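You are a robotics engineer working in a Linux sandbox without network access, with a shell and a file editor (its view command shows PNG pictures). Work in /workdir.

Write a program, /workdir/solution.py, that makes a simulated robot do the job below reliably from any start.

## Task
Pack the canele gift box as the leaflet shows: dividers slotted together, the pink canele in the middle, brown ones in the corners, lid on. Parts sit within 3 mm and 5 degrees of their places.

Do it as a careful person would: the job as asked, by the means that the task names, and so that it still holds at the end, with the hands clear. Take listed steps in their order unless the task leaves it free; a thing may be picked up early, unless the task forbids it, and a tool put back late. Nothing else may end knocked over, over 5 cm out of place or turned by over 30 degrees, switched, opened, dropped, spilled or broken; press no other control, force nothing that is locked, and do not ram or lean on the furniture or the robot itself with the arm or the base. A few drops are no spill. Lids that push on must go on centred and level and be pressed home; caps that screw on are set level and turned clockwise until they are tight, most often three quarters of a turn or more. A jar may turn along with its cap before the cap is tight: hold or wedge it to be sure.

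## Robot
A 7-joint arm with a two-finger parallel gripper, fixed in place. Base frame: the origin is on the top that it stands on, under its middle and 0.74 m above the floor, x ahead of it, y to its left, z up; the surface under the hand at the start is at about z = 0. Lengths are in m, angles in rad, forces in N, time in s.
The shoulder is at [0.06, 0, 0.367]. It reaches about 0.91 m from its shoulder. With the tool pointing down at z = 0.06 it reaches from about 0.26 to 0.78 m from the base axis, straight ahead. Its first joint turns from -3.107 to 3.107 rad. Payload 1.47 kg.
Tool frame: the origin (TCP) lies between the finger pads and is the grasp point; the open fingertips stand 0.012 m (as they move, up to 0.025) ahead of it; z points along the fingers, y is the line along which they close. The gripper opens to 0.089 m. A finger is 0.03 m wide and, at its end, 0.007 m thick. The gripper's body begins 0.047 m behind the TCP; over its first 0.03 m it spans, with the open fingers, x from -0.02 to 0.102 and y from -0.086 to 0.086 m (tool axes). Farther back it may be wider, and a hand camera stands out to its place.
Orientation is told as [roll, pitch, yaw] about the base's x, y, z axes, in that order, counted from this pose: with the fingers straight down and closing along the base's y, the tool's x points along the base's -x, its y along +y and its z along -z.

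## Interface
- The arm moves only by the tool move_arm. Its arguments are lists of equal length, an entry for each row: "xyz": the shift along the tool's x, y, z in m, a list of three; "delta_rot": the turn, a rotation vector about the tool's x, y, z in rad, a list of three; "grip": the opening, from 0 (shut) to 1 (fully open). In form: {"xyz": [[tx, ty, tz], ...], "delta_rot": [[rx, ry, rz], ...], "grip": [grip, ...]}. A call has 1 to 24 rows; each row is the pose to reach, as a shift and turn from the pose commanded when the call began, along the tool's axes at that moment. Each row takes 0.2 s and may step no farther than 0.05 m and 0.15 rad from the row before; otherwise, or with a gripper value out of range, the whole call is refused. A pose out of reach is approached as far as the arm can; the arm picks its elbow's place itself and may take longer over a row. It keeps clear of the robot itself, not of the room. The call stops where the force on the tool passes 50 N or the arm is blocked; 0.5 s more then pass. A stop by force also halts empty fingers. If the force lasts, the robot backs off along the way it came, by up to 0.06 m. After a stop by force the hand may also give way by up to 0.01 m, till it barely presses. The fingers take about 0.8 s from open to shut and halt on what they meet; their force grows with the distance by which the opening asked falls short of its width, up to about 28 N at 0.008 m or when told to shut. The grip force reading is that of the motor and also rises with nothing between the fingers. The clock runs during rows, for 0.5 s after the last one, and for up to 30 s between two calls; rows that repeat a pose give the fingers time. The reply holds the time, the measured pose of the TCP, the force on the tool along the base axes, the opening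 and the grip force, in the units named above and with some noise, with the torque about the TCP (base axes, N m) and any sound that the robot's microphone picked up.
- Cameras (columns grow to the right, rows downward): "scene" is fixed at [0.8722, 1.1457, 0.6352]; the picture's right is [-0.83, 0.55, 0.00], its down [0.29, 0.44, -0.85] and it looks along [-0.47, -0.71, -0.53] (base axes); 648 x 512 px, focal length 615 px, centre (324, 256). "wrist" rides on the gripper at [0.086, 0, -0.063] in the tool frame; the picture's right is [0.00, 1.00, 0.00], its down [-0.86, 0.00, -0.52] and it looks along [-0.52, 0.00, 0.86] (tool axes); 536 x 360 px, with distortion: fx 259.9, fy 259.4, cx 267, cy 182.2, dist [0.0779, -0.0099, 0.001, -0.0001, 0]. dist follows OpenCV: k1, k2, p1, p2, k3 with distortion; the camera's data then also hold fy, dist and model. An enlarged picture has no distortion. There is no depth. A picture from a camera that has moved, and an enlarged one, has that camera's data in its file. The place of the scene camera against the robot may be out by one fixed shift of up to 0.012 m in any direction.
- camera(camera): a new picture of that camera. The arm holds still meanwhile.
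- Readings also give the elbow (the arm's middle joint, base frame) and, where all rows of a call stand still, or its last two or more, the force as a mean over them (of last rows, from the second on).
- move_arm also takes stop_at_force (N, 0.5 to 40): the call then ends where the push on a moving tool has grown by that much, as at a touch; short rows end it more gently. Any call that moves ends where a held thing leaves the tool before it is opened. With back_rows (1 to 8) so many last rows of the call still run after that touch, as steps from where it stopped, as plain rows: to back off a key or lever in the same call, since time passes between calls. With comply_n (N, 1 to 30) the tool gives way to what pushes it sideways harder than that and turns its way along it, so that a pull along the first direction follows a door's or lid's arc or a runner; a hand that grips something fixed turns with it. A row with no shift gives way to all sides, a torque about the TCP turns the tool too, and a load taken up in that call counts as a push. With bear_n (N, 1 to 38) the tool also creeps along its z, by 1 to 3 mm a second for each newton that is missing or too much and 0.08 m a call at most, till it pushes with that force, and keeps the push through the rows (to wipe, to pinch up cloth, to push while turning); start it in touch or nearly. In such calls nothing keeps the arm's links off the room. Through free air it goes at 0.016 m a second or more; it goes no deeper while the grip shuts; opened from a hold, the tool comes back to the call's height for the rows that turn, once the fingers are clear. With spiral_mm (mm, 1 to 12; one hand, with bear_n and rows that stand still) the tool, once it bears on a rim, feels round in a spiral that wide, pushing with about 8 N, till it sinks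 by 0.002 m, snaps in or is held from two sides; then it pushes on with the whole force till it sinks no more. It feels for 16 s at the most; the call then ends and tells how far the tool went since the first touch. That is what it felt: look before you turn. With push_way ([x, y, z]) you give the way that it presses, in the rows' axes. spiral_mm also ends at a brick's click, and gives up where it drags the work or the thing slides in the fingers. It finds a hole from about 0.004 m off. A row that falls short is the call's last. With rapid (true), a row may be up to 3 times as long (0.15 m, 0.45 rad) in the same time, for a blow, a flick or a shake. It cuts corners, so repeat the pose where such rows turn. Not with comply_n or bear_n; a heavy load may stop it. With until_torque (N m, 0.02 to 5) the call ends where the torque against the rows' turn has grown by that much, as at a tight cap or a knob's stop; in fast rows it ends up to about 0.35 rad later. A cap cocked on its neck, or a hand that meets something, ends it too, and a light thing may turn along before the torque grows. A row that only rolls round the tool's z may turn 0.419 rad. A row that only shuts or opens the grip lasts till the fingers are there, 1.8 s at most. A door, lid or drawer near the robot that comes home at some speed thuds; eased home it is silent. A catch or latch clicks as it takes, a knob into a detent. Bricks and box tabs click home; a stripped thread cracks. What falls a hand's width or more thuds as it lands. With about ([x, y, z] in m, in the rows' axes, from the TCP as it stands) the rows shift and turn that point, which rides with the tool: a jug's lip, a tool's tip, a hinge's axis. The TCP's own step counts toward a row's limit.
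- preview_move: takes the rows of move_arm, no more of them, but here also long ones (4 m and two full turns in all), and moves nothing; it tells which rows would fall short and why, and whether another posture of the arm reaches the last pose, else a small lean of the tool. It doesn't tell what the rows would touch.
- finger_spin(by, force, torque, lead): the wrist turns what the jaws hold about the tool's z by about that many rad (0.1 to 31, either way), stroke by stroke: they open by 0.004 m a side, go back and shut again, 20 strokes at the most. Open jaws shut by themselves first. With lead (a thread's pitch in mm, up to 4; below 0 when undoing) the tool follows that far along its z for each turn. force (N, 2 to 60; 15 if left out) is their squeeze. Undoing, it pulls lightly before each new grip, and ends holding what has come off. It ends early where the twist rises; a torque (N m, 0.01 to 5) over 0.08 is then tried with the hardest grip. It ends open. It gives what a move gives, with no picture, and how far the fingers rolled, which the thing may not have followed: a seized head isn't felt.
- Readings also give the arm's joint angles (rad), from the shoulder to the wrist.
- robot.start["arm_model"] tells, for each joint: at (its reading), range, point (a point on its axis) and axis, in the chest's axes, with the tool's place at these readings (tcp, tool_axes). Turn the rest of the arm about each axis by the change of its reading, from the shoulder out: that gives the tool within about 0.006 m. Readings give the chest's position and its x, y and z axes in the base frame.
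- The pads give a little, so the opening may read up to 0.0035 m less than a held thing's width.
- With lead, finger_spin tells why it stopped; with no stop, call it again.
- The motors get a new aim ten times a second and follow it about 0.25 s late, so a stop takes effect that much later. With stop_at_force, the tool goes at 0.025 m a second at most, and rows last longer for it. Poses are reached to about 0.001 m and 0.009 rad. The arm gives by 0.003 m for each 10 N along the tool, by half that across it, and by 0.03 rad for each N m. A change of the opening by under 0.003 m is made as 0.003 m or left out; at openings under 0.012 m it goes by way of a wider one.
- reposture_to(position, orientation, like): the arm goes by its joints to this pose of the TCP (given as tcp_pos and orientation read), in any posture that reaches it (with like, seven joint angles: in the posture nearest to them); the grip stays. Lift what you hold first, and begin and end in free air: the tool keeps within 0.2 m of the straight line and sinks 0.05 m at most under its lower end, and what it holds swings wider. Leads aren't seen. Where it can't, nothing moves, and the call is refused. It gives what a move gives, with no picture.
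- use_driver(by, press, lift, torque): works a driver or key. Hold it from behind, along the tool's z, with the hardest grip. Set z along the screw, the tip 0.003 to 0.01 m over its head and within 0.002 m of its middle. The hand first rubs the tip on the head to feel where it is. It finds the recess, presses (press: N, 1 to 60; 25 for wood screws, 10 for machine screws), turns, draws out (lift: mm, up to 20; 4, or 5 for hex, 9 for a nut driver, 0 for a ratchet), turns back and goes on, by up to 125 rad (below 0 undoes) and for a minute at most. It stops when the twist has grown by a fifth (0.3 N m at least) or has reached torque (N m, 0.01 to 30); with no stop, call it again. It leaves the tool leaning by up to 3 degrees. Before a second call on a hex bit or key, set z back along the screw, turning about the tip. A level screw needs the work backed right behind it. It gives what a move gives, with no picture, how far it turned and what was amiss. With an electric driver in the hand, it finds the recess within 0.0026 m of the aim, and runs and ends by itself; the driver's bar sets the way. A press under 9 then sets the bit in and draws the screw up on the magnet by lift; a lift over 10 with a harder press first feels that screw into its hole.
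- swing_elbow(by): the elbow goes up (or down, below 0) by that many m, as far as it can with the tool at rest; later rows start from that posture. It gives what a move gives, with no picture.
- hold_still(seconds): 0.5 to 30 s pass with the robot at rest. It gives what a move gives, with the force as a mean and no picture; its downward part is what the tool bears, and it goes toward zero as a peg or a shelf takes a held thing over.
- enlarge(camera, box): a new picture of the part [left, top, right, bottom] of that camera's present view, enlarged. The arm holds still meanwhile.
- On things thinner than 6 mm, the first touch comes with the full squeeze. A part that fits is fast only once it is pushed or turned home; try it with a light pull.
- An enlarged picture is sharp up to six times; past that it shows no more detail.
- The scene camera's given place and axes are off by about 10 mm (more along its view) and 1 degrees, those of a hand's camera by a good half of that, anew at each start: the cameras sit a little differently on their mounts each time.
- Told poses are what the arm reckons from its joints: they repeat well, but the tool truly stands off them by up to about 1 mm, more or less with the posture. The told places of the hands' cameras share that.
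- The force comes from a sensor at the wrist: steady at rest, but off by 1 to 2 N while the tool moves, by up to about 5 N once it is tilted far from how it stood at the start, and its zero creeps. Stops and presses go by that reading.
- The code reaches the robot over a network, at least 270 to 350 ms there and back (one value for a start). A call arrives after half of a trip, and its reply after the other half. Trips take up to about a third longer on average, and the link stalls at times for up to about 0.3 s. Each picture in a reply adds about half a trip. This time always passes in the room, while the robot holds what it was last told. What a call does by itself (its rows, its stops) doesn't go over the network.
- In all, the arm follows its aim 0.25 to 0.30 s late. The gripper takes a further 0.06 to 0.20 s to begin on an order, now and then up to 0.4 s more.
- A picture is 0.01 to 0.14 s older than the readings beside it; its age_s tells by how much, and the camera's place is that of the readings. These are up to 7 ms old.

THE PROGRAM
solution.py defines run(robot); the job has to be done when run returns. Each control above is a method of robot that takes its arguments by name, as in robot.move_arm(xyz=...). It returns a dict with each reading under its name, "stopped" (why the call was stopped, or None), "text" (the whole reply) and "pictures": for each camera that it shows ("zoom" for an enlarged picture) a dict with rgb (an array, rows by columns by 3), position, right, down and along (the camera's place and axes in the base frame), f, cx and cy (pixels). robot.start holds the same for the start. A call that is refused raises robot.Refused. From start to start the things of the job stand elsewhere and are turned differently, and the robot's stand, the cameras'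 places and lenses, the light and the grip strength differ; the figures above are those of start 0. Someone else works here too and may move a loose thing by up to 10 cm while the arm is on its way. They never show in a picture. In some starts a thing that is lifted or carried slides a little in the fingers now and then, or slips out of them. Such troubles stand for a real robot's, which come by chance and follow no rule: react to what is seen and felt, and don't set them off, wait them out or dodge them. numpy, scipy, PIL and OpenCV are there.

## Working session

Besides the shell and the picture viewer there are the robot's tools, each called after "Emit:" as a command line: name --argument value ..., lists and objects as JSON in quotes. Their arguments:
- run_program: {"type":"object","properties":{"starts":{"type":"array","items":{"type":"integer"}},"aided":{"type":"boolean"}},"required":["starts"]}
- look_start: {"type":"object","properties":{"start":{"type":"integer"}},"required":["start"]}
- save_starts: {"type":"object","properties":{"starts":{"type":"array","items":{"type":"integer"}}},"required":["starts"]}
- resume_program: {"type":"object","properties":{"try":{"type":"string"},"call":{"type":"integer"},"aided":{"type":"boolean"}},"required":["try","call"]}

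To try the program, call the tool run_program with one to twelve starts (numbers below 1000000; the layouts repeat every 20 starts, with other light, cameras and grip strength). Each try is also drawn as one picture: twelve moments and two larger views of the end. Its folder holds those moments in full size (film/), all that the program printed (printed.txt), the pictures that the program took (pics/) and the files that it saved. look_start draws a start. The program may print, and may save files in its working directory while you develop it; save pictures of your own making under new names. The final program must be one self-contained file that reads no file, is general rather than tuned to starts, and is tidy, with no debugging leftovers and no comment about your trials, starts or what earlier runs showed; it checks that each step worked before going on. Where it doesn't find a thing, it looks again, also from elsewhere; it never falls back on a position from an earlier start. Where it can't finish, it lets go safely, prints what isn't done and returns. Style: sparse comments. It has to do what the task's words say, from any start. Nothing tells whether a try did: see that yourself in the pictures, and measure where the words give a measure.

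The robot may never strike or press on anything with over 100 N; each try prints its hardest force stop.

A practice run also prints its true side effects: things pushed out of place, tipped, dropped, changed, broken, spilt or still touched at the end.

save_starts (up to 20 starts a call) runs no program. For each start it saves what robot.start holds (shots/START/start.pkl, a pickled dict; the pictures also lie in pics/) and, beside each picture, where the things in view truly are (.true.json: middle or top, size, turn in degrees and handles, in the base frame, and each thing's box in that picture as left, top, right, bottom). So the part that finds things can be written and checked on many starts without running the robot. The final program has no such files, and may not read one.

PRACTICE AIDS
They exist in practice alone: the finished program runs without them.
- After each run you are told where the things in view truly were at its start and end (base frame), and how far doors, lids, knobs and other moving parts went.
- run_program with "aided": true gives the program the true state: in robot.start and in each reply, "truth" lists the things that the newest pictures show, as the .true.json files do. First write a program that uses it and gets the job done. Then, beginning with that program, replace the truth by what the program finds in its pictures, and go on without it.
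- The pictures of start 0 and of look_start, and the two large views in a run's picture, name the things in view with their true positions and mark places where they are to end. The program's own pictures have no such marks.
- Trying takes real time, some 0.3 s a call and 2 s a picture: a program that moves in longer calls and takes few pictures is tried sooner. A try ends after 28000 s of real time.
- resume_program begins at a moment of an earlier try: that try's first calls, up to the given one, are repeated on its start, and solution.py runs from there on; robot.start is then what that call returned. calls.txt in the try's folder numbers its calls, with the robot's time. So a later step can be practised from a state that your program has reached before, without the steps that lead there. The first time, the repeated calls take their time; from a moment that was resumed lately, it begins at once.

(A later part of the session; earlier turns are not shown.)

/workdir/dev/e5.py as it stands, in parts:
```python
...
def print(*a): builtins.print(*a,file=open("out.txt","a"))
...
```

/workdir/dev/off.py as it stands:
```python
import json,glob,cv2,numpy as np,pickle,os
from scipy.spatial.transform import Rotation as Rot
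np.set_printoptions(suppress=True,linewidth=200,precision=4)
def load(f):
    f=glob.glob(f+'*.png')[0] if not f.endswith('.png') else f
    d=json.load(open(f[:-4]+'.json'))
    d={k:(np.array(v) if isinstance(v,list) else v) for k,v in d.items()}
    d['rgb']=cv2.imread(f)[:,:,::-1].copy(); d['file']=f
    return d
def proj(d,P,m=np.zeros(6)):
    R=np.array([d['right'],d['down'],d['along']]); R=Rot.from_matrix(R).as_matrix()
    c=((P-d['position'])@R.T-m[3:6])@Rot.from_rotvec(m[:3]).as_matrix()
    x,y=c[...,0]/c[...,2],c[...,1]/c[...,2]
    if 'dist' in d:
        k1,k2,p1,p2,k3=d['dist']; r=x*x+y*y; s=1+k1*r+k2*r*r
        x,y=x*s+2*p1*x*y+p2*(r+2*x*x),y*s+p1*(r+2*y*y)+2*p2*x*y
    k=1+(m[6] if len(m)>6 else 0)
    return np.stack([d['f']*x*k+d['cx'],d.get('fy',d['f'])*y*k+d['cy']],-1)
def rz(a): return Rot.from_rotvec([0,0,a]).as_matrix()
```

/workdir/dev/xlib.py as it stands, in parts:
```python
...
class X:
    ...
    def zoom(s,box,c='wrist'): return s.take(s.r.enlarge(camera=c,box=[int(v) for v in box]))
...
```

```bash
cd /workdir && cat dev/a4.py && cat mont.py && ls runs/011_start4 runs/011_start4/pics && cat runs/011_start4/out.txt | head -60; nproc; free -g
```

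```text
import sys; sys.path.insert(0,'dev')
from off import *
from scipy.optimize import least_squares
from scipy.ndimage import gaussian_filter1d, map_coordinates
D='runs/008_start1/pics/'
names=['005','010','015','021','026','030','041','046','006','007','012','013','016','017','022','023','027','028','031','033','035','036','038','039','042','043','080','082']
V=[load(D+n) for n in names]
for v in V:
    f=np.log(v['rgb'].astype(np.float32)+5); v['ch']=f[...,1]-f[...,0]; v['in']=f.mean(2); v['dark']=v['rgb'].max(2)<70
def rays(v,uv,m):
    if 'dist' in v:
        xy=cv2.undistortPoints(uv.reshape(-1,1,2).astype(float),np.array([[v['f'],0,v['cx']],[0,v['fy'],v['cy']],[0,0,1]]),v['dist']).reshape(-1,2)
    else: xy=(uv-[v['cx'],v['cy']])/v['f']
    xy=xy/(1+m[6])
    R=Rot.from_matrix(np.array([v['right'],v['down'],v['along']])).as_matrix()
    d=np.c_[xy,np.ones(len(xy))]@Rot.from_rotvec(m[:3]).as_matrix().T@R
    return v['position']+m[3:6]@R,d/np.linalg.norm(d,axis=1)[:,None]
# x: mount7, bx,by,yaw, A, Ai, B, zf, pixel offset
def prof(x,kind,cam):
    A,Ai,B,zf=x[10:14]; H=0.032;c=0.001
    if kind=='out':
        C=[(A-c,H),(A,H-c),(B,zf-0.0005),(B,0.0005)]
        return int(np.argmax([(e-cam[0])/(cam[1]-z) for e,z in C])),C
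    if kind=='in':
        C=[(Ai+c,H),(Ai,H-c)]
        return int(np.argmin([(e-cam[0])/(cam[1]-z) for e,z in C])),C
    return 0,[(Ai,zf)]
def measure(x,w):
    O=[]
    for iv,v in enumerate(V):
        for k in range(4):
            R=rz(x[9]+k*np.pi/2); c0=np.r_[x[7:9],0]; cam=((v['position']-c0)@R)[[0,2]]
            for kind in ('out','in','floor'):
                if kind=='in' and cam[0]<0.08: continue
                if kind=='floor' and cam[0]>0.05: continue
                i,C=prof(x,kind,cam); e,z=C[i]
                for t0 in (np.arange(-0.07,0.071,0.014) if kind=='out' else (-0.06,-0.048,-0.008,0.008,0.048,0.06)):
                    s=np.arange(-w,w,0.0001); t,S=np.meshgrid(t0+np.linspace(-0.006,0.006,25),s)
                    P=np.dstack([e+S,t,np.full(t.shape,z)])@R.T+c0
                    uv=proj(v,P,x[:7]); h,wd=v['ch'].shape
                    if uv.min()<1 or uv[...,0].max()>wd-2 or uv[...,1].max()>h-2: continue
                    co=[uv[...,1],uv[...,0]]
                    if map_coordinates(v['dark'].astype(np.float32),co,order=1).max()>0: continue
                    p=map_coordinates(v['ch' if kind=='out' else 'in'],co,order=1).mean(1)
                    px=np.linalg.norm(uv[-1,12]-uv[0,12])/len(s)
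                    g=gaussian_filter1d(p,0.8/px,order=1)/px*(-1 if kind=='out' else 1)
                    if kind=='floor': g=abs(g)
                    j=np.argmax(g)
                    if j<2 or j>len(s)-3 or g[j]<0.02: continue
                    O.append((iv,k,kind,i,uv[j,12]))
    return O
def res(x,O):
    r=[]
    for iv in range(len(V)):
        o=[a for a in O if a[0]==iv]
        if not o: continue
        org,d=rays(V[iv],np.array([a[4] for a in o])+x[14:16],x[:7])
        for a,dd in zip(o,d):
            an=x[9]+a[1]*np.pi/2; n=np.array([np.cos(an),np.sin(an),0]); tl=np.array([-n[1],n[0],0])
            e,z=prof(x,a[2],(0,1))[1][a[3]]
            nn=np.cross(dd,tl); r.append((org-np.r_[x[7:9],z]-n*e)@nn/np.linalg.norm(nn))
    return np.array(r)*1000
x=np.r_[np.array([-4.8,2.1,-4.0,0.7,-1.4,-0.8,0])/1000,0.405,0.373,np.radians(83),0.0865,0.082,0.093,0.005,0,0]
for w,free in ((0.004,0),(0.002,0),(0.0015,0),(0.0015,1)):
    O=measure(x,w)
    r=least_squares(lambda y:np.r_[res(y,O),y[6]*(1 if free else 1e6),y[14:16]*(0.01 if free else 1e3)],x,loss='cauchy',f_scale=0.2,x_scale=np.r_[[0.001]*14,1,1]); x=r.x
    print(len(O),x[:7]*1000,x[7:9],np.degrees(x[9]),x[10:14]*1000,x[14:],np.median(abs(r.fun)))
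    if not free: pickle.dump(x,open('dev/x1.pkl','wb'))
rr=res(x,O)
for iv in range(len(V)):
    print(names[iv],[(k,kind,round(float(np.median([q for q,a in zip(rr,O) if a[:3]==(iv,k,kind)])),2)) for k in range(4) for kind in ('out','in','floor') if any(a[:3]==(iv,k,kind) for a in O)])
import sys,cv2,numpy as np
def mont(files,cols,out,scale=1.0):
    ims=[cv2.imread(f) for f in files]
    h=max(i.shape[0] for i in ims); w=max(i.shape[1] for i in ims)
    ims=[cv2.copyMakeBorder(i,0,h-i.shape[0],0,w-i.shape[1],cv2.BORDER_CONSTANT) for i in ims]
    while len(ims)%cols: ims.append(np.zeros_like(ims[0]))
    m=np.vstack([np.hstack(ims[i:i+cols]) for i in range(0,len(ims),cols)])
    if scale!=1: m=cv2.resize(m,None,fx=scale,fy=scale,interpolation=cv2.INTER_AREA if scale<1 else cv2.INTER_CUBIC)
    cv2.imwrite(out,m)
if __name__=="__main__":
    mont(sys.argv[4:],int(sys.argv[2]),sys.argv[1],float(sys.argv[3]))
runs/011_start4:
calls.txt
film
film.png
log.pkl
out.txt
pics
printed.txt
solution.py

runs/011_start4/pics:
000_scene.json
000_scene.png
000_wrist.json
000_wrist.png
006_zoom.json
006_zoom.png
009_zoom.json
009_zoom.png
011_zoom.json
011_zoom.png
014_zoom.json
014_zoom.png
016_zoom.json
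016_zoom.png
019_zoom.json
019_zoom.png
021_zoom.json
021_zoom.png
023_zoom.json
023_zoom.png
027_zoom.json
027_zoom.png
029_zoom.json
029_zoom.png
033_zoom.json
033_zoom.png
036_zoom.json
036_zoom.png
038_zoom.json
038_zoom.png
040_zoom.json
040_zoom.png
043_zoom.json
043_zoom.png
045_zoom.json
045_zoom.png
up 1.1 [0.4621, -0.0186, 0.3404] [0.0, -0.002, 0.002] F [0.0, 0.5, 0.5] w 0.0889 0.0 None 
[1.698, 0.665, -1.285, 1.796, 0.681, 1.218, 0.211] [0.0852, 0.1969, 0.589]
lid 34.5 [0.3379, 0.6833, 0.1573] [0.002, 0.609, -1.96] F [0.3, 1.0, -0.5] w 0.0889 0.1 None 
[1.691, 0.972, -0.606, 1.491, 1.189, 0.346, -0.768] [0.0578, 0.2682, 0.4971]
lid 36.2 [0.3503, 0.7163, 0.1084] [0.002, 0.611, -1.949] F [0.1, 0.8, 0.3] w 0.0889 0.1 None 
[1.595, 1.173, -0.564, 1.244, 1.161, 0.358, -0.702] [0.0809, 0.2879, 0.4402]
2
               total        used        free      shared  buff/cache   available
Mem:               3           0           3           0           0           3
Swap:              0           0           0
```

View /workdir/start0/pics/000_scene.png

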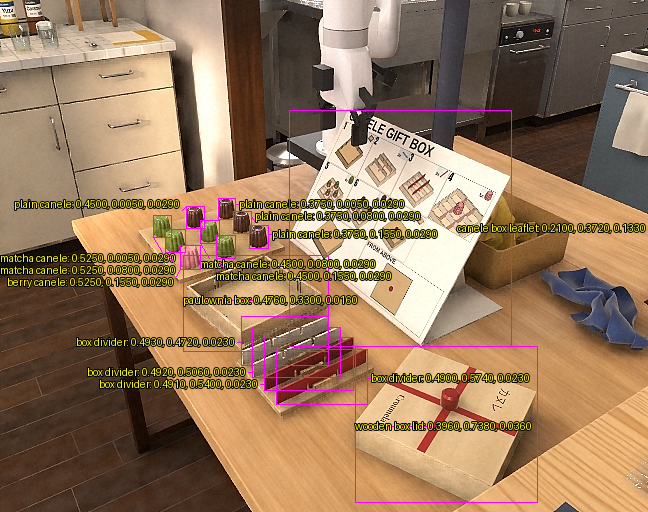

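```bash
cd /workdir && python mont.py m1.png 4 0.75 $(ls runs/011_start4/pics/*zoom.png) && python - <<'E'
import pickle
L=pickle.load(open('runs/011_start4/log.pkl','rb'))
for t in L[0]['truth']: print(t)
print(L[0].keys())
E
cat runs/011_start90/out.txt; grep -n "" runs/011_start90/calls.txt | cut -c1-150 | head -50
```

```text
{'name': 'paulownia box', 'centre': [0.483, 0.333, 0.016], 'size': [0.186, 0.186, 0.032], 'yaw': 82.0, 'tilt': 0, 'foot_top_z': [0.0, 0.032]}
{'name': 'box divider', 'centre': [0.45, 0.474, 0.023], 'size': [0.161, 0.003, 0.026], 'yaw': -180.0, 'tilt': 0, 'foot_top_z': [0.01, 0.036]}
{'name': 'box divider', 'centre': [0.45, 0.508, 0.023], 'size': [0.161, 0.003, 0.026], 'yaw': -180.0, 'tilt': 0, 'foot_top_z': [0.01, 0.036]}
{'name': 'box divider', 'centre': [0.45, 0.542, 0.023], 'size': [0.161, 0.003, 0.026], 'yaw': -180.0, 'tilt': 0, 'foot_top_z': [0.01, 0.036]}
{'name': 'box divider', 'centre': [0.45, 0.576, 0.023], 'size': [0.161, 0.003, 0.026], 'yaw': -180.0, 'tilt': 0, 'foot_top_z': [0.01, 0.036]}
{'name': 'plain canele', 'centre': [0.375, 0.005, 0.029], 'size': [0.037, 0.037, 0.037], 'yaw': 90.0, 'tilt': 0, 'foot_top_z': [0.01, 0.047]}
{'name': 'plain canele', 'centre': [0.375, 0.08, 0.029], 'size': [0.037, 0.037, 0.037], 'yaw': 107.0, 'tilt': 0, 'foot_top_z': [0.01, 0.047]}
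{'name': 'plain canele', 'centre': [0.375, 0.155, 0.029], 'size': [0.037, 0.037, 0.037], 'yaw': 124.0, 'tilt': 0, 'foot_top_z': [0.01, 0.047]}
{'name': 'plain canele', 'centre': [0.45, 0.005, 0.029], 'size': [0.037, 0.037, 0.037], 'yaw': 141.0, 'tilt': 0, 'foot_top_z': [0.01, 0.047]}
{'name': 'matcha canele', 'centre': [0.45, 0.08, 0.029], 'size': [0.037, 0.037, 0.037], 'yaw': 158.0, 'tilt': 0, 'foot_top_z': [0.01, 0.047]}
{'name': 'matcha canele', 'centre': [0.45, 0.155, 0.029], 'size': [0.037, 0.037, 0.037], 'yaw': 175.0, 'tilt': 0, 'foot_top_z': [0.01, 0.047]}
{'name': 'matcha canele', 'centre': [0.49, -0.064, 0.019], 'size': [0.037, 0.037, 0.037], 'yaw': -32.0, 'tilt': 0, 'foot_top_z': [0.0, 0.037]}
{'name': 'matcha canele', 'centre': [0.525, 0.08, 0.029], 'size': [0.037, 0.037, 0.037], 'yaw': -151.0, 'tilt': 0, 'foot_top_z': [0.01, 0.047]}
{'name': 'berry canele', 'centre': [0.525, 0.155, 0.029], 'size': [0.037, 0.037, 0.037], 'yaw': -134.0, 'tilt': 0, 'foot_top_z': [0.01, 0.047]}
{'name': 'wooden box lid', 'centre': [0.359, 0.737, 0.036], 'size': [0.184, 0.184, 0.071], 'yaw': 91.0, 'tilt': 0, 'foot_top_z': [0.0, 0.071]}
{'name': 'canele board', 'centre': [0.45, 0.08, 0.005], 'size': [0.23, 0.23, 0.01], 'yaw': 90.0, 'tilt': 0, 'foot_top_z': [0.0, 0.01]}
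dict_keys(['stopped', 'text', 'clock', 'tcp_pos', 'orientation', 'force', 'torque', 'grip_width', 'grip_force', 'joint angles', 'elbow', 'chest position', 'chest axes', 'truth', 'arm_model', 'pics'])
up 1.0 [0.3967, -0.0161, 0.3395] [-0.002, 0.0, 0.0] F [0.1, -0.1, 0.0] w 0.0887 0.1 None 
[2.782, -0.375, -2.011, 1.948, -0.389, 1.063, 0.942] [0.1971, -0.0012, 0.6319]
lid 33.9 [0.451, 0.445, 0.1322] [-0.007, 0.003, 3.096] F [-0.3, -0.2, 0.2] w 0.0887 0.0 None ['out of reach, approached as far as the arm can: row 1 (row 1: joint 1 at its end (1 is at the shoulder); short by 0.025 m and 0.122 rad)']
[3.058, -1.543, -1.567, 1.614, -1.546, 1.566, 1.578] [0.356, 0.0279, 0.375]
lid 35.6 [0.451, 0.445, 0.1323] [-0.007, 0.003, 3.096] F [-0.2, -0.2, 0.2] w 0.0887 0.2 None ['out of reach, approached as far as the arm can: row 1 (row 1: joint 1 at its end (1 is at the shoulder); short by 0.028 m and 0.122 rad)']
[3.058, -1.543, -1.567, 1.614, -1.546, 1.566, 1.578] [0.356, 0.0279, 0.375]
1:1 1.0 s move_arm
2:2 3.9 s move_arm
3:3 6.6 s move_arm
4:4 9.3 s move_arm
5:5 9.6 s enlarge
6:6 13.1 s move_arm
7:7 13.5 s enlarge
8:8 17.0 s move_arm
9:9 17.6 s enlarge
10:10 21.1 s move_arm
11:11 21.5 s enlarge
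12:12 25.0 s move_arm
13:13 25.4 s enlarge
14:14 27.4 s move_arm
15:15 27.9 s enlarge
16:16 29.3 s move_arm
17:17 29.7 s enlarge
18:18 31.1 s move_arm
19:19 31.4 s enlarge
20:20 32.7 s move_arm
21:21 33.9 s move_arm
22:22 34.3 s enlarge
23:23 35.6 s move_arm
24:24 36.1 s enlarge
25:25 37.5 s move_arm
26:26 40.5 s move_arm
27:27 40.9 s enlarge
28:28 42.9 s move_arm
29:29 43.3 s enlarge
30:30 45.5 s move_arm
31:31 45.8 s enlarge
32:32 47.4 s move_arm
33:33 47.8 s enlarge
34:34 49.9 s move_arm
35:35 50.4 s enlarge
36:36 52.3 s move_arm
37:37 52.7 s enlarge
```

View /workdir/m1.png

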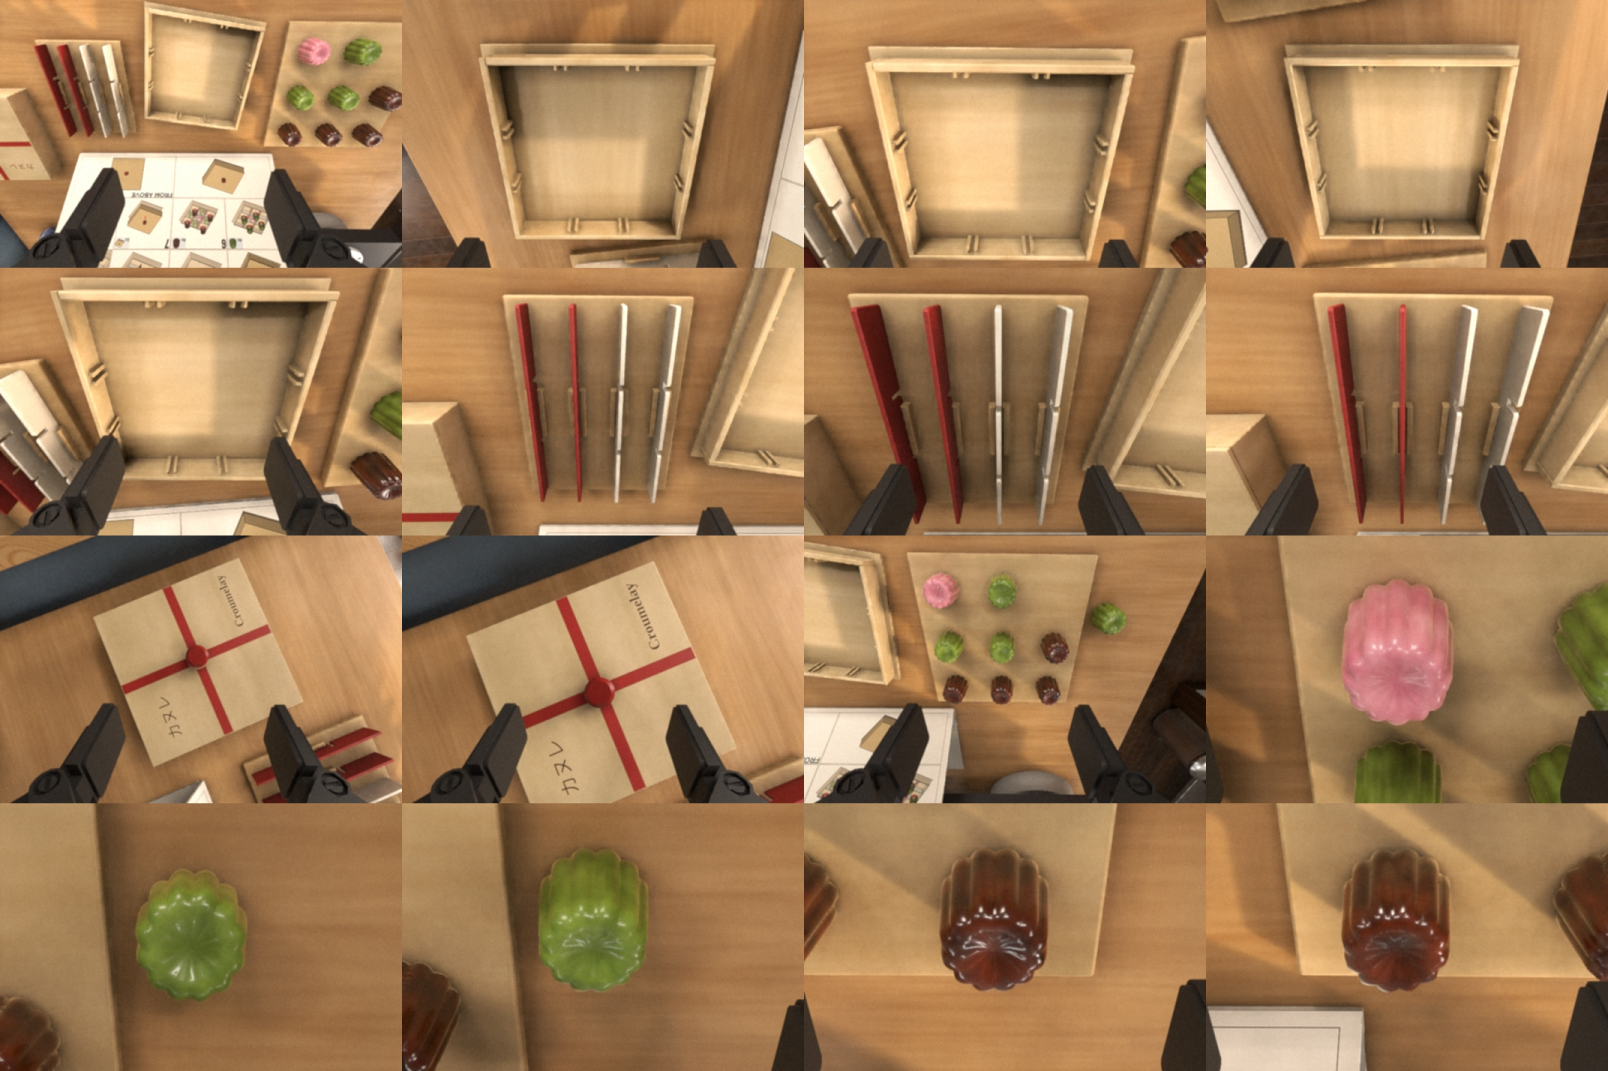

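```bash
cd /workdir && python - <<'E'
import pickle,numpy as np
np.set_printoptions(suppress=True,linewidth=200,precision=3)
for s in range(20):
    d=pickle.load(open(f'shots/{s}/start.pkl','rb'))
    print(s,d['tcp_pos'],d['orientation'],d['joint angles'],d['elbow'],d['chest position'])
print(d['arm_model'])
L=pickle.load(open('runs/011_start90/log.pkl','rb'))
for l in L:
    if 'joint angles' in l: print(l['tcp_pos'],l['orientation'],l['joint angles'])
E
```

```text
0 [0.2565, 0.2817, 0.2685] [0.0, 0.0, 0.0] [0.833, -0.358, 0.124, 2.573, 0.056, 0.925, -2.225] [0.019, -0.035, 0.66] [0.0001, 0.0, 0.3669]
1 [0.2024, 0.3072, 0.3037] [0.0, 0.0, 0.0] [1.014, -0.426, 0.113, 2.52, 0.054, 1.045, -2.053] [0.016, -0.059, 0.655] [-0.0, 0.0, 0.3671]
2 [0.4757, 0.2433, 0.2491] [0.0, -0.002, 0.0] [0.126, 0.141, 0.415, 2.119, -0.073, 0.892, -2.559] [0.1461, 0.032, 0.6499] [0.0001, 0.0002, 0.3669]
3 [0.0644, 0.3887, 0.3195] [0.0, 0.0, 0.002] [1.443, -0.262, 0.108, 2.335, 0.031, 1.068, -1.609] [0.0511, -0.0251, 0.664] [0.0001, 0.0002, 0.367]
4 [0.462, -0.0191, 0.2883] [0.0, 0.0, 0.002] [1.306, -0.586, -1.215, 2.311, -0.609, 1.14, -2.702] [0.0691, -0.1549, 0.6209] [0.0001, 0.0, 0.367]
5 [0.247, 0.3888, 0.3337] [0.0, 0.0, 0.0] [1.018, -0.129, 0.099, 2.162, 0.014, 1.108, -2.032] [0.0629, 0.015, 0.664] [0.0003, 0.0001, 0.367]
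6 [0.3741, -0.2584, 0.3359] [0.0, 0.0, -0.002] [-0.806, -0.215, 0.11, 2.243, 0.026, 1.112, 2.431] [0.056, 0.012, 0.664] [0.0001, 0.0002, 0.3668]
7 [0.2905, 0.2121, 0.2633] [0.002, 0.0, -0.002] [0.771, -0.463, -0.03, 2.674, -0.014, 0.929, -2.386] [0.001, -0.06, 0.6531] [0.0, 0.0002, 0.367]
8 [0.4527, -0.0963, 0.3436] [0.0, 0.0, 0.0] [-1.761, -0.883, 1.152, 2.169, 0.789, 1.475, 2.241] [0.1469, 0.2001, 0.5689] [0.0001, 0.0002, 0.3671]
9 [0.3407, 0.1169, 0.2496] [0.0, 0.0, 0.002] [0.995, -0.564, -0.599, 2.71, -0.38, 0.948, -2.442] [0.0199, -0.117, 0.6379] [-0.0001, 0.0001, 0.3671]
10 [0.2691, 0.3289, 0.3466] [0.0, 0.0, 0.0] [0.897, -0.281, 0.098, 2.272, 0.03, 1.148, -2.162] [0.0372, -0.0211, 0.663] [0.0001, 0.0, 0.3671]
11 [0.3601, 0.3559, 0.3399] [0.0, 0.0, 0.002] [0.777, -0.021, 0.093, 2.028, 0.002, 1.134, -2.274] [0.0888, 0.0361, 0.6611] [-0.0, 0.0, 0.3669]
12 [0.13, 0.3818, 0.2601] [-0.002, 0.0, 0.002] [1.279, -0.182, 0.108, 2.438, 0.024, 0.887, -1.773] [0.054, -0.0001, 0.6649] [-0.0, -0.0001, 0.367]
13 [0.3552, 0.1353, 0.3061] [0.0, 0.002, 0.006] [0.993, -0.55, -0.51, 2.546, -0.288, 1.105, -2.464] [0.019, -0.1099, 0.641] [-0.0001, 0.0001, 0.3671]
14 [0.287, 0.2679, 0.2455] [0.0, 0.002, 0.0] [0.754, -0.284, 0.112, 2.583, 0.044, 0.843, -2.307] [0.032, -0.0179, 0.663] [-0.0001, 0.0001, 0.3671]
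15 [0.4696, 0.2549, 0.2592] [0.0, 0.0, 0.002] [0.143, 0.131, 0.424, 2.101, -0.066, 0.922, -2.538] [0.1419, 0.0338, 0.651] [0.0002, 0.0, 0.367]
16 [0.4616, 0.0345, 0.3062] [0.0, 0.0, 0.0] [1.484, -0.684, -1.199, 2.269, -0.672, 1.243, -2.512] [0.094, -0.174, 0.6061] [0.0002, -0.0, 0.3671]
17 [0.2317, 0.4802, 0.2913] [0.002, 0.0, 0.0] [1.129, 0.166, 0.103, 1.944, -0.019, 1.031, -1.901] [0.0979, 0.0929, 0.6471] [0.0002, -0.0, 0.3669]
18 [0.2055, 0.4107, 0.2831] [0.0, 0.0, 0.0] [1.108, -0.061, 0.12, 2.241, 0.009, 0.962, -1.918] [0.07, 0.0339, 0.6631] [0.0, 0.0001, 0.3668]
19 [0.454, 0.0913, 0.3365] [0.001, 0.0, -0.001] [1.613, -0.688, -1.141, 2.208, -0.637, 1.319, -2.381] [0.1149, -0.1669, 0.6067] [0.0001, -0.0, 0.367]
{'at': [1.61338, -0.68749, -1.14127, 2.20749, -0.63722, 1.31999, -2.38098], 'range': [[-3.05433, 3.05433], [-2.02458, 2.05949], [-3.05433, 3.05433], [-0.05236, 3.15905], [-3.05433, 3.05433], [-1.65806, 3.10669], [-3.05433, 3.05433]], 'point': [[0.06, 0.0, 0.0], [0.06, 0.0, 0.0], [0.0679, -0.1858, 0.2265], [0.1149, -0.1669, 0.2403], [0.3987, 0.0385, 0.2161], [0.3987, 0.0385, 0.2161], [0.4539, 0.0909, 0.1192]], 'axis': [[0.0, 0.0, 1.0], [-0.9991, -0.0426, 0.0], [0.027, -0.6341, 0.7728], [-0.446, 0.6842, 0.577], [0.7033, 0.6666, -0.2469], [-0.6878, 0.7259, 0.0005], [0.0006, 0.0013, -1.0]], 'slides': [False, False, False, False, False, False, False], 'tcp': [0.454, 0.0911, -0.0306], 'tool_axes': [[-1.0, 0.0021, -0.0006], [0.0021, 1.0, 0.0013], [0.0006, 0.0013, -1.0]]}
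[0.3967, -0.0159, 0.3395] [-0.002, 0.0, 0.0] [1.304, -1.044, -0.97, 2.375, -0.796, 1.55, -2.449]
[0.3967, -0.0161, 0.3395] [-0.002, 0.0, 0.0] [1.304, -1.044, -0.97, 2.375, -0.796, 1.55, -2.449]
[0.463, 0.3126, 0.3407] [-0.002, -0.003, -1.049] [2.719, -0.311, -1.929, 1.84, -0.314, 1.21, -1.204]
[0.4615, 0.3132, 0.34] [0.002, -0.002, -2.098] [2.759, -0.274, -1.986, 1.847, -0.271, 1.196, -0.183]
[0.4617, 0.3133, 0.2803] [0.0, 0.0, 3.141] [2.782, -0.375, -2.011, 1.948, -0.389, 1.063, 0.942]
[0.4633, 0.2941, 0.1796] [0.004, -0.004, 1.662] [2.857, -0.517, -2.169, 2.08, -0.574, 0.84, 2.51]
[0.482, 0.3148, 0.1502] [-0.002, -0.003, -3.051] [2.813, -0.834, -2.032, 1.941, -0.913, 0.988, 1.138]
[0.4605, 0.3328, 0.1802] [0.0, 0.002, -1.484] [2.731, -0.988, -1.792, 1.939, -1.068, 1.192, -0.293]
[0.462, 0.3122, 0.09] [-0.002, 0.0, -3.055] [2.852, -0.918, -2.119, 2.002, -1.061, 0.887, 1.251]
[0.4497, 0.4446, 0.1337] [-0.003, -0.007, 3.086] [3.061, -1.566, -1.543, 1.609, -1.559, 1.595, 1.587]
[0.4508, 0.4436, 0.1323] [0.0, -0.002, 3.087] [3.061, -1.562, -1.548, 1.609, -1.559, 1.592, 1.583]
[0.4508, 0.4437, 0.1324] [-0.002, -0.002, 3.087] [3.061, -1.562, -1.548, 1.609, -1.559, 1.592, 1.583]
[0.451, 0.4436, 0.1324] [0.0, -0.002, 3.087] [3.061, -1.541, -1.567, 1.609, -1.539, 1.573, 1.583]
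[0.451, 0.445, 0.1322] [-0.007, 0.003, 3.096] [3.058, -1.543, -1.567, 1.614, -1.546, 1.566, 1.578]
[0.451, 0.445, 0.1323] [-0.007, 0.003, 3.096] [3.058, -1.543, -1.567, 1.614, -1.546, 1.566, 1.578]
[0.451, 0.445, 0.1323] [-0.007, 0.003, 3.096] [3.058, -1.543, -1.567, 1.614, -1.546, 1.566, 1.578]
[0.4801, 0.0809, 0.2105] [-0.002, 0.002, -3.138] [1.972, -1.539, -1.337, 2.241, -1.4, 1.733, 1.086]
[0.5259, 0.1557, 0.0848] [0.001, -0.002, -3.14] [2.251, -1.642, -1.623, 2.037, -1.658, 1.56, 1.147]
[0.4642, -0.0244, 0.1007] [-0.002, 0.002, -3.138] [1.632, -1.606, -1.616, 2.361, -1.628, 1.56, 0.85]
[0.5252, -0.0234, 0.0856] [0.0, -0.002, -3.138] [1.812, -1.621, -1.637, 2.135, -1.648, 1.545, 0.803]
[0.3752, 0.0053, 0.0851] [0.002, 0.002, -3.14] [1.449, -1.595, -1.695, 2.663, -1.695, 1.534, 0.972]
[0.3754, 0.1553, 0.0843] [0.004, 0.003, -3.14] [1.998, -1.656, -1.672, 2.543, -1.705, 1.587, 1.401]
```

```bash
cd /workdir && cat > dev/data.py <<'E'
import sys; sys.path.insert(0,'/workdir/dev')
from off import *
RUNS=['runs/010_start37']+['runs/011_start%d'%s for s in (4,11,18,26,42,55,68,72,90,119)]
def views(run):
    L=pickle.load(open(run+'/log.pkl','rb'))
    fs=sorted(glob.glob(run+'/pics/*zoom.png')); out=[]; pose=None; known={}
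    for l in L:
        if 'tcp_pos' in l: pose=l
        if 'zoom' in l['pics']:
            v=load(fs[len(out)]); v['truth']=l.get('truth',[]); v['pose']=pose; out.append(v)
    return out
E
python - <<'E'
import sys; sys.path.insert(0,'dev')
from data import *
def ch(v,P,r=2):
    uv=proj(v,np.array(P)); u,w=int(uv[0]),int(uv[1])
    if not(3<u<532 and 3<w<353): return None
    c=np.median(v['rgb'][w-r:w+r+1,u-r:u+r+1].reshape(-1,3),0)+5
    return np.array([np.log(c[1]/c[0]),np.log(c[2]/c[1]),np.log(c.max()/128)])
np.set_printoptions(precision=2)
for run in RUNS:
    V=views(run); o={}
    for i in (0,2,5,6,8,10):
        v=V[i]
        for t in v['truth']:
            n=t['name']; c=np.array(t['centre'])
            if n.endswith('canele') and i in (0,10): o.setdefault(n[:5],[]).append(ch(v,c,4))
            if n=='paulownia box' and i in (0,2):
                o.setdefault('floor',[]).append(ch(v,c,5))
                R=rz(np.radians(t['yaw']))
                for d in ([.11,0,0],[-.11,0,0],[0,.11,0],[0,-.11,0]): o.setdefault('table',[]).append(ch(v,c*[1,1,0]+R@d,3))
            if n=='wooden box lid' and i==8:
                R=rz(np.radians(t['yaw']))
                o.setdefault('lid',[]).append(ch(v,c+R@[.03,.03,.013],3)); o.setdefault('knob',[]).append(ch(v,c+[0,0,.03],3))
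    m={k:np.median([a for a in x if a is not None],0) for k,x in o.items() if any(a is not None for a in x)}
    print(run[9:],'table',m['table'],' '.join(f"{k} {m[k]-m['table']}" for k in ('floor','lid','knob','plain','match','berry') if k in m))
E
python mont.py m1.png 4 0.75 $(for r in runs/010_start37 runs/011_start*; do ls $r/pics/*zoom.png | head -1; done)
```

```text
start37 table [-0.3  -0.46  0.2 ] floor [0.15 0.14 0.26] lid [0.16 0.17 0.22] knob [-0.8   0.33 -0.21] plain [-0.07  0.29 -0.46] match [ 0.44 -0.31 -0.25] berry [-0.17  0.5   0.26]
start4 table [-0.34 -0.45  0.26] floor [0.16 0.12 0.44] lid [0.16 0.14 0.21] knob [-0.86  0.29 -0.2 ] plain [-0.04  0.32 -0.57] match [ 0.44 -0.26 -0.17] berry [-0.17  0.49  0.24]
start11 table [-0.31 -0.45  0.07] floor [0.15 0.11 0.21] lid [0.17 0.16 0.38] knob [-0.84  0.3  -0.01] plain [-0.04  0.3  -0.41] match [ 0.42 -0.33 -0.05] berry [-0.15  0.47  0.3 ]
start18 table [-0.33 -0.54  0.36] floor [0.12 0.15 0.1 ] lid [0.13 0.16 0.14] knob [-0.84  0.29 -0.22] plain [-0.15  0.22 -0.6 ] match [ 0.39 -0.27 -0.24] berry [-0.15  0.49  0.19]
start26 table [-0.33 -0.45  0.11] floor [0.16 0.14 0.32] lid [0.17 0.15 0.28] knob [-0.83  0.31 -0.15] plain [-0.09  0.26 -0.56] match [ 0.44 -0.33 -0.1 ] berry [-0.15  0.5   0.36]
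start42 table [-0.3  -0.44  0.24] floor [0.14 0.11 0.19] lid [0.15 0.18 0.28] knob [-0.84  0.32 -0.17] plain [-0.1   0.29 -0.43] match [ 0.41 -0.33  0.02] berry [-0.16  0.49  0.28]
start55 table [-0.37 -0.5   0.2 ] floor [0.13 0.13 0.24] lid [0.16 0.17 0.33] knob [-0.88  0.29 -0.05] plain [-0.08  0.28 -0.36] match [ 0.4  -0.28 -0.16] berry [-0.18  0.49  0.32]
start68 table [-0.36 -0.51  0.15] floor [0.15 0.14 0.33] lid [0.15 0.17 0.3 ] knob [-0.86  0.28 -0.09] plain [-0.21 -0.01 -0.62] match [ 0.41 -0.29 -0.02] berry [-0.17  0.49  0.4 ]
start72 table [-0.32 -0.51  0.42] floor [0.13 0.14 0.2 ] lid [0.13 0.17 0.11] knob [-0.83  0.29 -0.32] plain [-0.08  0.29 -0.49] match [ 0.41 -0.32 -0.22] berry [-0.14  0.5   0.19]
start90 table [-0.31 -0.54  0.17] floor [0.15 0.15 0.29] plain [-0.17  0.17 -0.56] match [ 0.42 -0.37 -0.11] berry [-0.13  0.5   0.37]
start119 table [-0.34 -0.48  0.25] floor [0.14 0.15 0.2 ] lid [0.14 0.15 0.17] knob [-0.78  0.31 -0.18] plain [-0.18  0.26 -0.52] match [ 0.4  -0.34 -0.12] berry [-0.14  0.49  0.33]
```

View /workdir/m1.png

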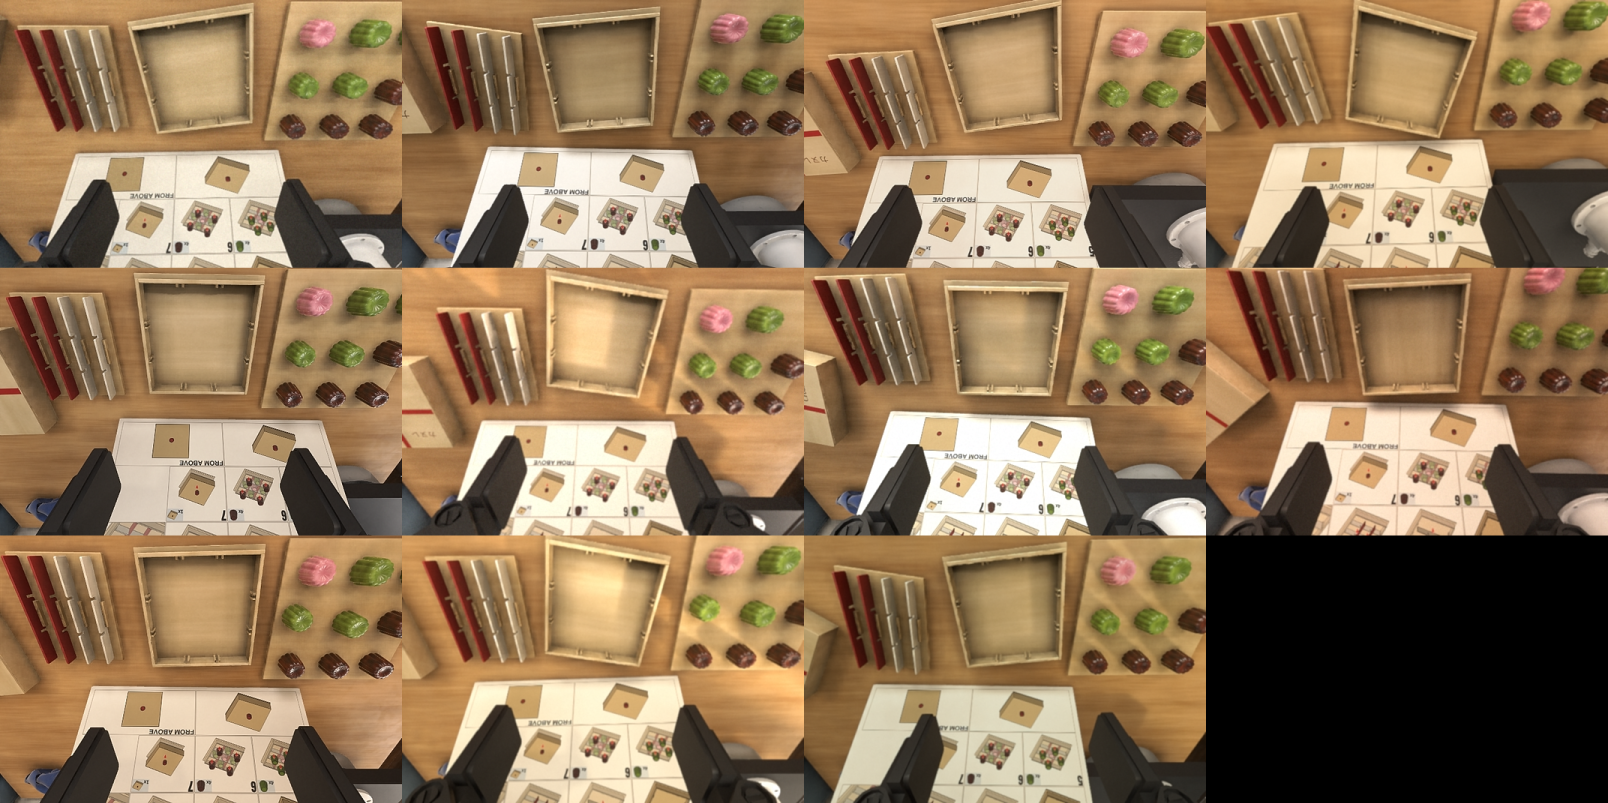

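```bash
cd /workdir && python - <<'E'
import pickle,numpy as np,json,glob
np.set_printoptions(suppress=True,linewidth=200,precision=3)
for s in range(20):
    d=pickle.load(open(f'shots/{s}/start.pkl','rb')); p=d['pictures']['scene']
    o=np.array(p['position']); a=np.array(p['along']); hit=o-a*o[2]/a[2]
    T={}
    for f in glob.glob(f'shots/{s}/**/*.true.json',recursive=True):
        j=json.load(open(f)); j=j if isinstance(j,list) else j['things']
        for t in j: T[t['name']]=t
    az=lambda c:round(np.degrees(np.arctan2(c[1],c[0]-0.06)))
    b=T.get('paulownia box'); lf=T.get('canele box leaflet'); lid=T.get('wooden box lid')
    print(s,o,hit[:2],az(hit),'box',b and b['centre'][:2],b and az(b['centre']),'hand',az(d['tcp_pos']),'leaf',lf and (lf['centre'],lf['size'],lf['yaw']),'lid',lid and (lid['centre'][:2],lid['yaw']))
print({k:v for k,v in d['pictures']['wrist'].items() if k!='rgb'})
E
cat > dev/c1.py <<'E'
import sys; sys.path.insert(0,'dev')
from data import *
def ramp(x,a,b): return np.clip((x-a)/(b-a),0,1)
rows=[]
for run in [RUNS[i] for i in (1,3,6,7,9)]:
    V=views(run)
    v=V[2]; f=np.log(v['rgb'].astype(np.float32)+5); c=np.median(f[120:220,200:330].reshape(-1,3),0); ref=(c[1]-c[0],c[2]-c[1])
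    row=[]
    for i in (11,13,14):
        v=V[i]; f=np.log(cv2.GaussianBlur(v['rgb'].astype(np.float32),(0,0),1)+5)
        a=f[...,1]-f[...,0]-ref[0]; b=f[...,2]-f[...,1]-ref[1]; g=f[...,1]-np.percentile(f[...,1],70)
        m={11:(b-a)/0.7,13:(a-b)/0.7,14:-g/1.2}[i]
        row+=[v['rgb'][20:340,130:410,::-1],np.dstack([np.clip(m*200+40,0,255).astype(np.uint8)]*3)[20:340,130:410]]
    rows.append(np.hstack(row))
cv2.imwrite('m1.png',cv2.resize(np.vstack(rows),None,fx=.8,fy=.8,interpolation=cv2.INTER_AREA))
E
python dev/c1.py
```

```text
0 [0.872 1.146 0.635] [0.308 0.299] 50 box [0.476, 0.33] 38 hand 55 leaf ([0.21, 0.372, 0.133], [0.42, 0.193, 0.265], 90.0) lid ([0.396, 0.738], 25.0)
1 [ 0.897 -0.1    0.697] [0.368 0.444] 55 box [0.405, 0.373] 47 hand 65 leaf ([0.158, 0.382, 0.133], [0.42, 0.193, 0.265], 89.0) lid ([0.396, 0.768], 178.0)
2 [0.812 1.149 0.706] [0.259 0.351] 61 box [0.405, 0.371] 47 hand 30 leaf None lid ([0.312, 0.791], -15.0)
3 [ 0.871 -0.146  0.659] [0.368 0.454] 56 box [0.392, 0.363] 48 hand 89 leaf ([0.157, 0.421, 0.133], [0.42, 0.193, 0.265], 90.0) lid ([0.351, 0.786], -166.0)
4 [ 1.044 -0.389  1.094] [0.461 0.375] 43 box [0.483, 0.333] 38 hand -3 leaf None lid ([0.359, 0.737], 91.0)
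5 [0.826 0.878 0.857] [0.259 0.328] 59 box [0.364, 0.336] 48 hand 64 leaf ([0.118, 0.38, 0.133], [0.42, 0.193, 0.265], 89.0) lid ([0.315, 0.73], -77.0)
6 [-0.061 -0.762  0.868] [ 0.416 -0.414] -49 box [0.368, -0.415] -53 hand -39 leaf ([0.322, -0.159, 0.133], [0.42, 0.193, 0.265], -1.0) lid ([0.753, -0.341], -88.0)
7 [0.787 1.042 0.797] [0.241 0.392] 65 box [0.354, 0.384] 53 hand 43 leaf None lid ([0.274, 0.785], 22.0)
8 [0.917 0.747 0.953] [0.331 0.311] 49 box [0.463, 0.316] 38 hand -14 leaf None lid ([0.409, 0.735], -174.0)
9 [0.876 1.33  0.875] [0.339 0.282] 45 box [0.371, 0.325] 46 hand 23 leaf None lid ([0.441, 0.733], -87.0)
10 [ 0.852 -0.241  1.237] [0.461 0.395] 45 box [0.462, 0.313] 38 hand 58 leaf ([0.212, 0.391, 0.133], [0.42, 0.193, 0.265], 89.0) lid ([0.423, 0.749], 52.0)
11 [ 0.908 -0.079  0.812] [0.403 0.411] 50 box [0.402, 0.385] 48 hand 50 leaf ([0.159, 0.408, 0.133], [0.42, 0.193, 0.265], 88.0) lid ([0.407, 0.77], 92.0)
12 [ 0.898 -0.167  0.668] [0.432 0.395] 47 box [0.455, 0.332] 40 hand 80 leaf ([0.217, 0.382, 0.133], [0.42, 0.193, 0.265], 92.0) lid ([0.433, 0.755], 1.0)
13 [0.923 0.954 0.729] [0.342 0.359] 52 box [0.395, 0.327] 44 hand 25 leaf None lid ([0.454, 0.748], -108.0)
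14 [ 0.917 -0.223  1.235] [0.406 0.378] 48 box [0.395, 0.327] 44 hand 50 leaf ([0.157, 0.362, 0.133], [0.42, 0.193, 0.265], 88.0) lid ([0.377, 0.74], 115.0)
15 [0.969 1.279 1.027] [0.259 0.359] 61 box [0.383, 0.386] 50 hand 32 leaf None lid ([0.301, 0.786], -143.0)
16 [0.82  0.072 0.937] [0.374 0.448] 55 box [0.388, 0.375] 49 hand 5 leaf None lid ([0.301, 0.789], 18.0)
17 [ 0.914 -0.134  0.707] [0.355 0.41 ] 54 box [0.409, 0.326] 43 hand 70 leaf ([0.159, 0.369, 0.133], [0.42, 0.193, 0.265], 91.0) lid ([0.469, 0.736], -35.0)
18 [0.692 1.11  0.688] [0.231 0.357] 64 box [0.285, 0.379] 59 hand 70 leaf ([0.061, 0.431, 0.133], [0.42, 0.193, 0.265], 91.0) lid ([0.298, 0.784], 90.0)
19 [0.707 1.026 0.824] [0.197 0.366] 69 box [0.326, 0.382] 55 hand 13 leaf None lid ([0.227, 0.786], 95.0)
{'position': array([0.368, 0.092, 0.399]), 'right': array([0.   , 1.   , 0.003]), 'down': array([ 0.855, -0.002,  0.518]), 'along': array([ 0.518,  0.002, -0.855]), 'f': 259.9, 'cx': 267.0, 'cy': 182.2, 'fy': 259.4, 'dist': array([ 0.078, -0.01 ,  0.001, -0.   ,  0.   ]), 'model': 'radial', 'age_s': 0.046}
```

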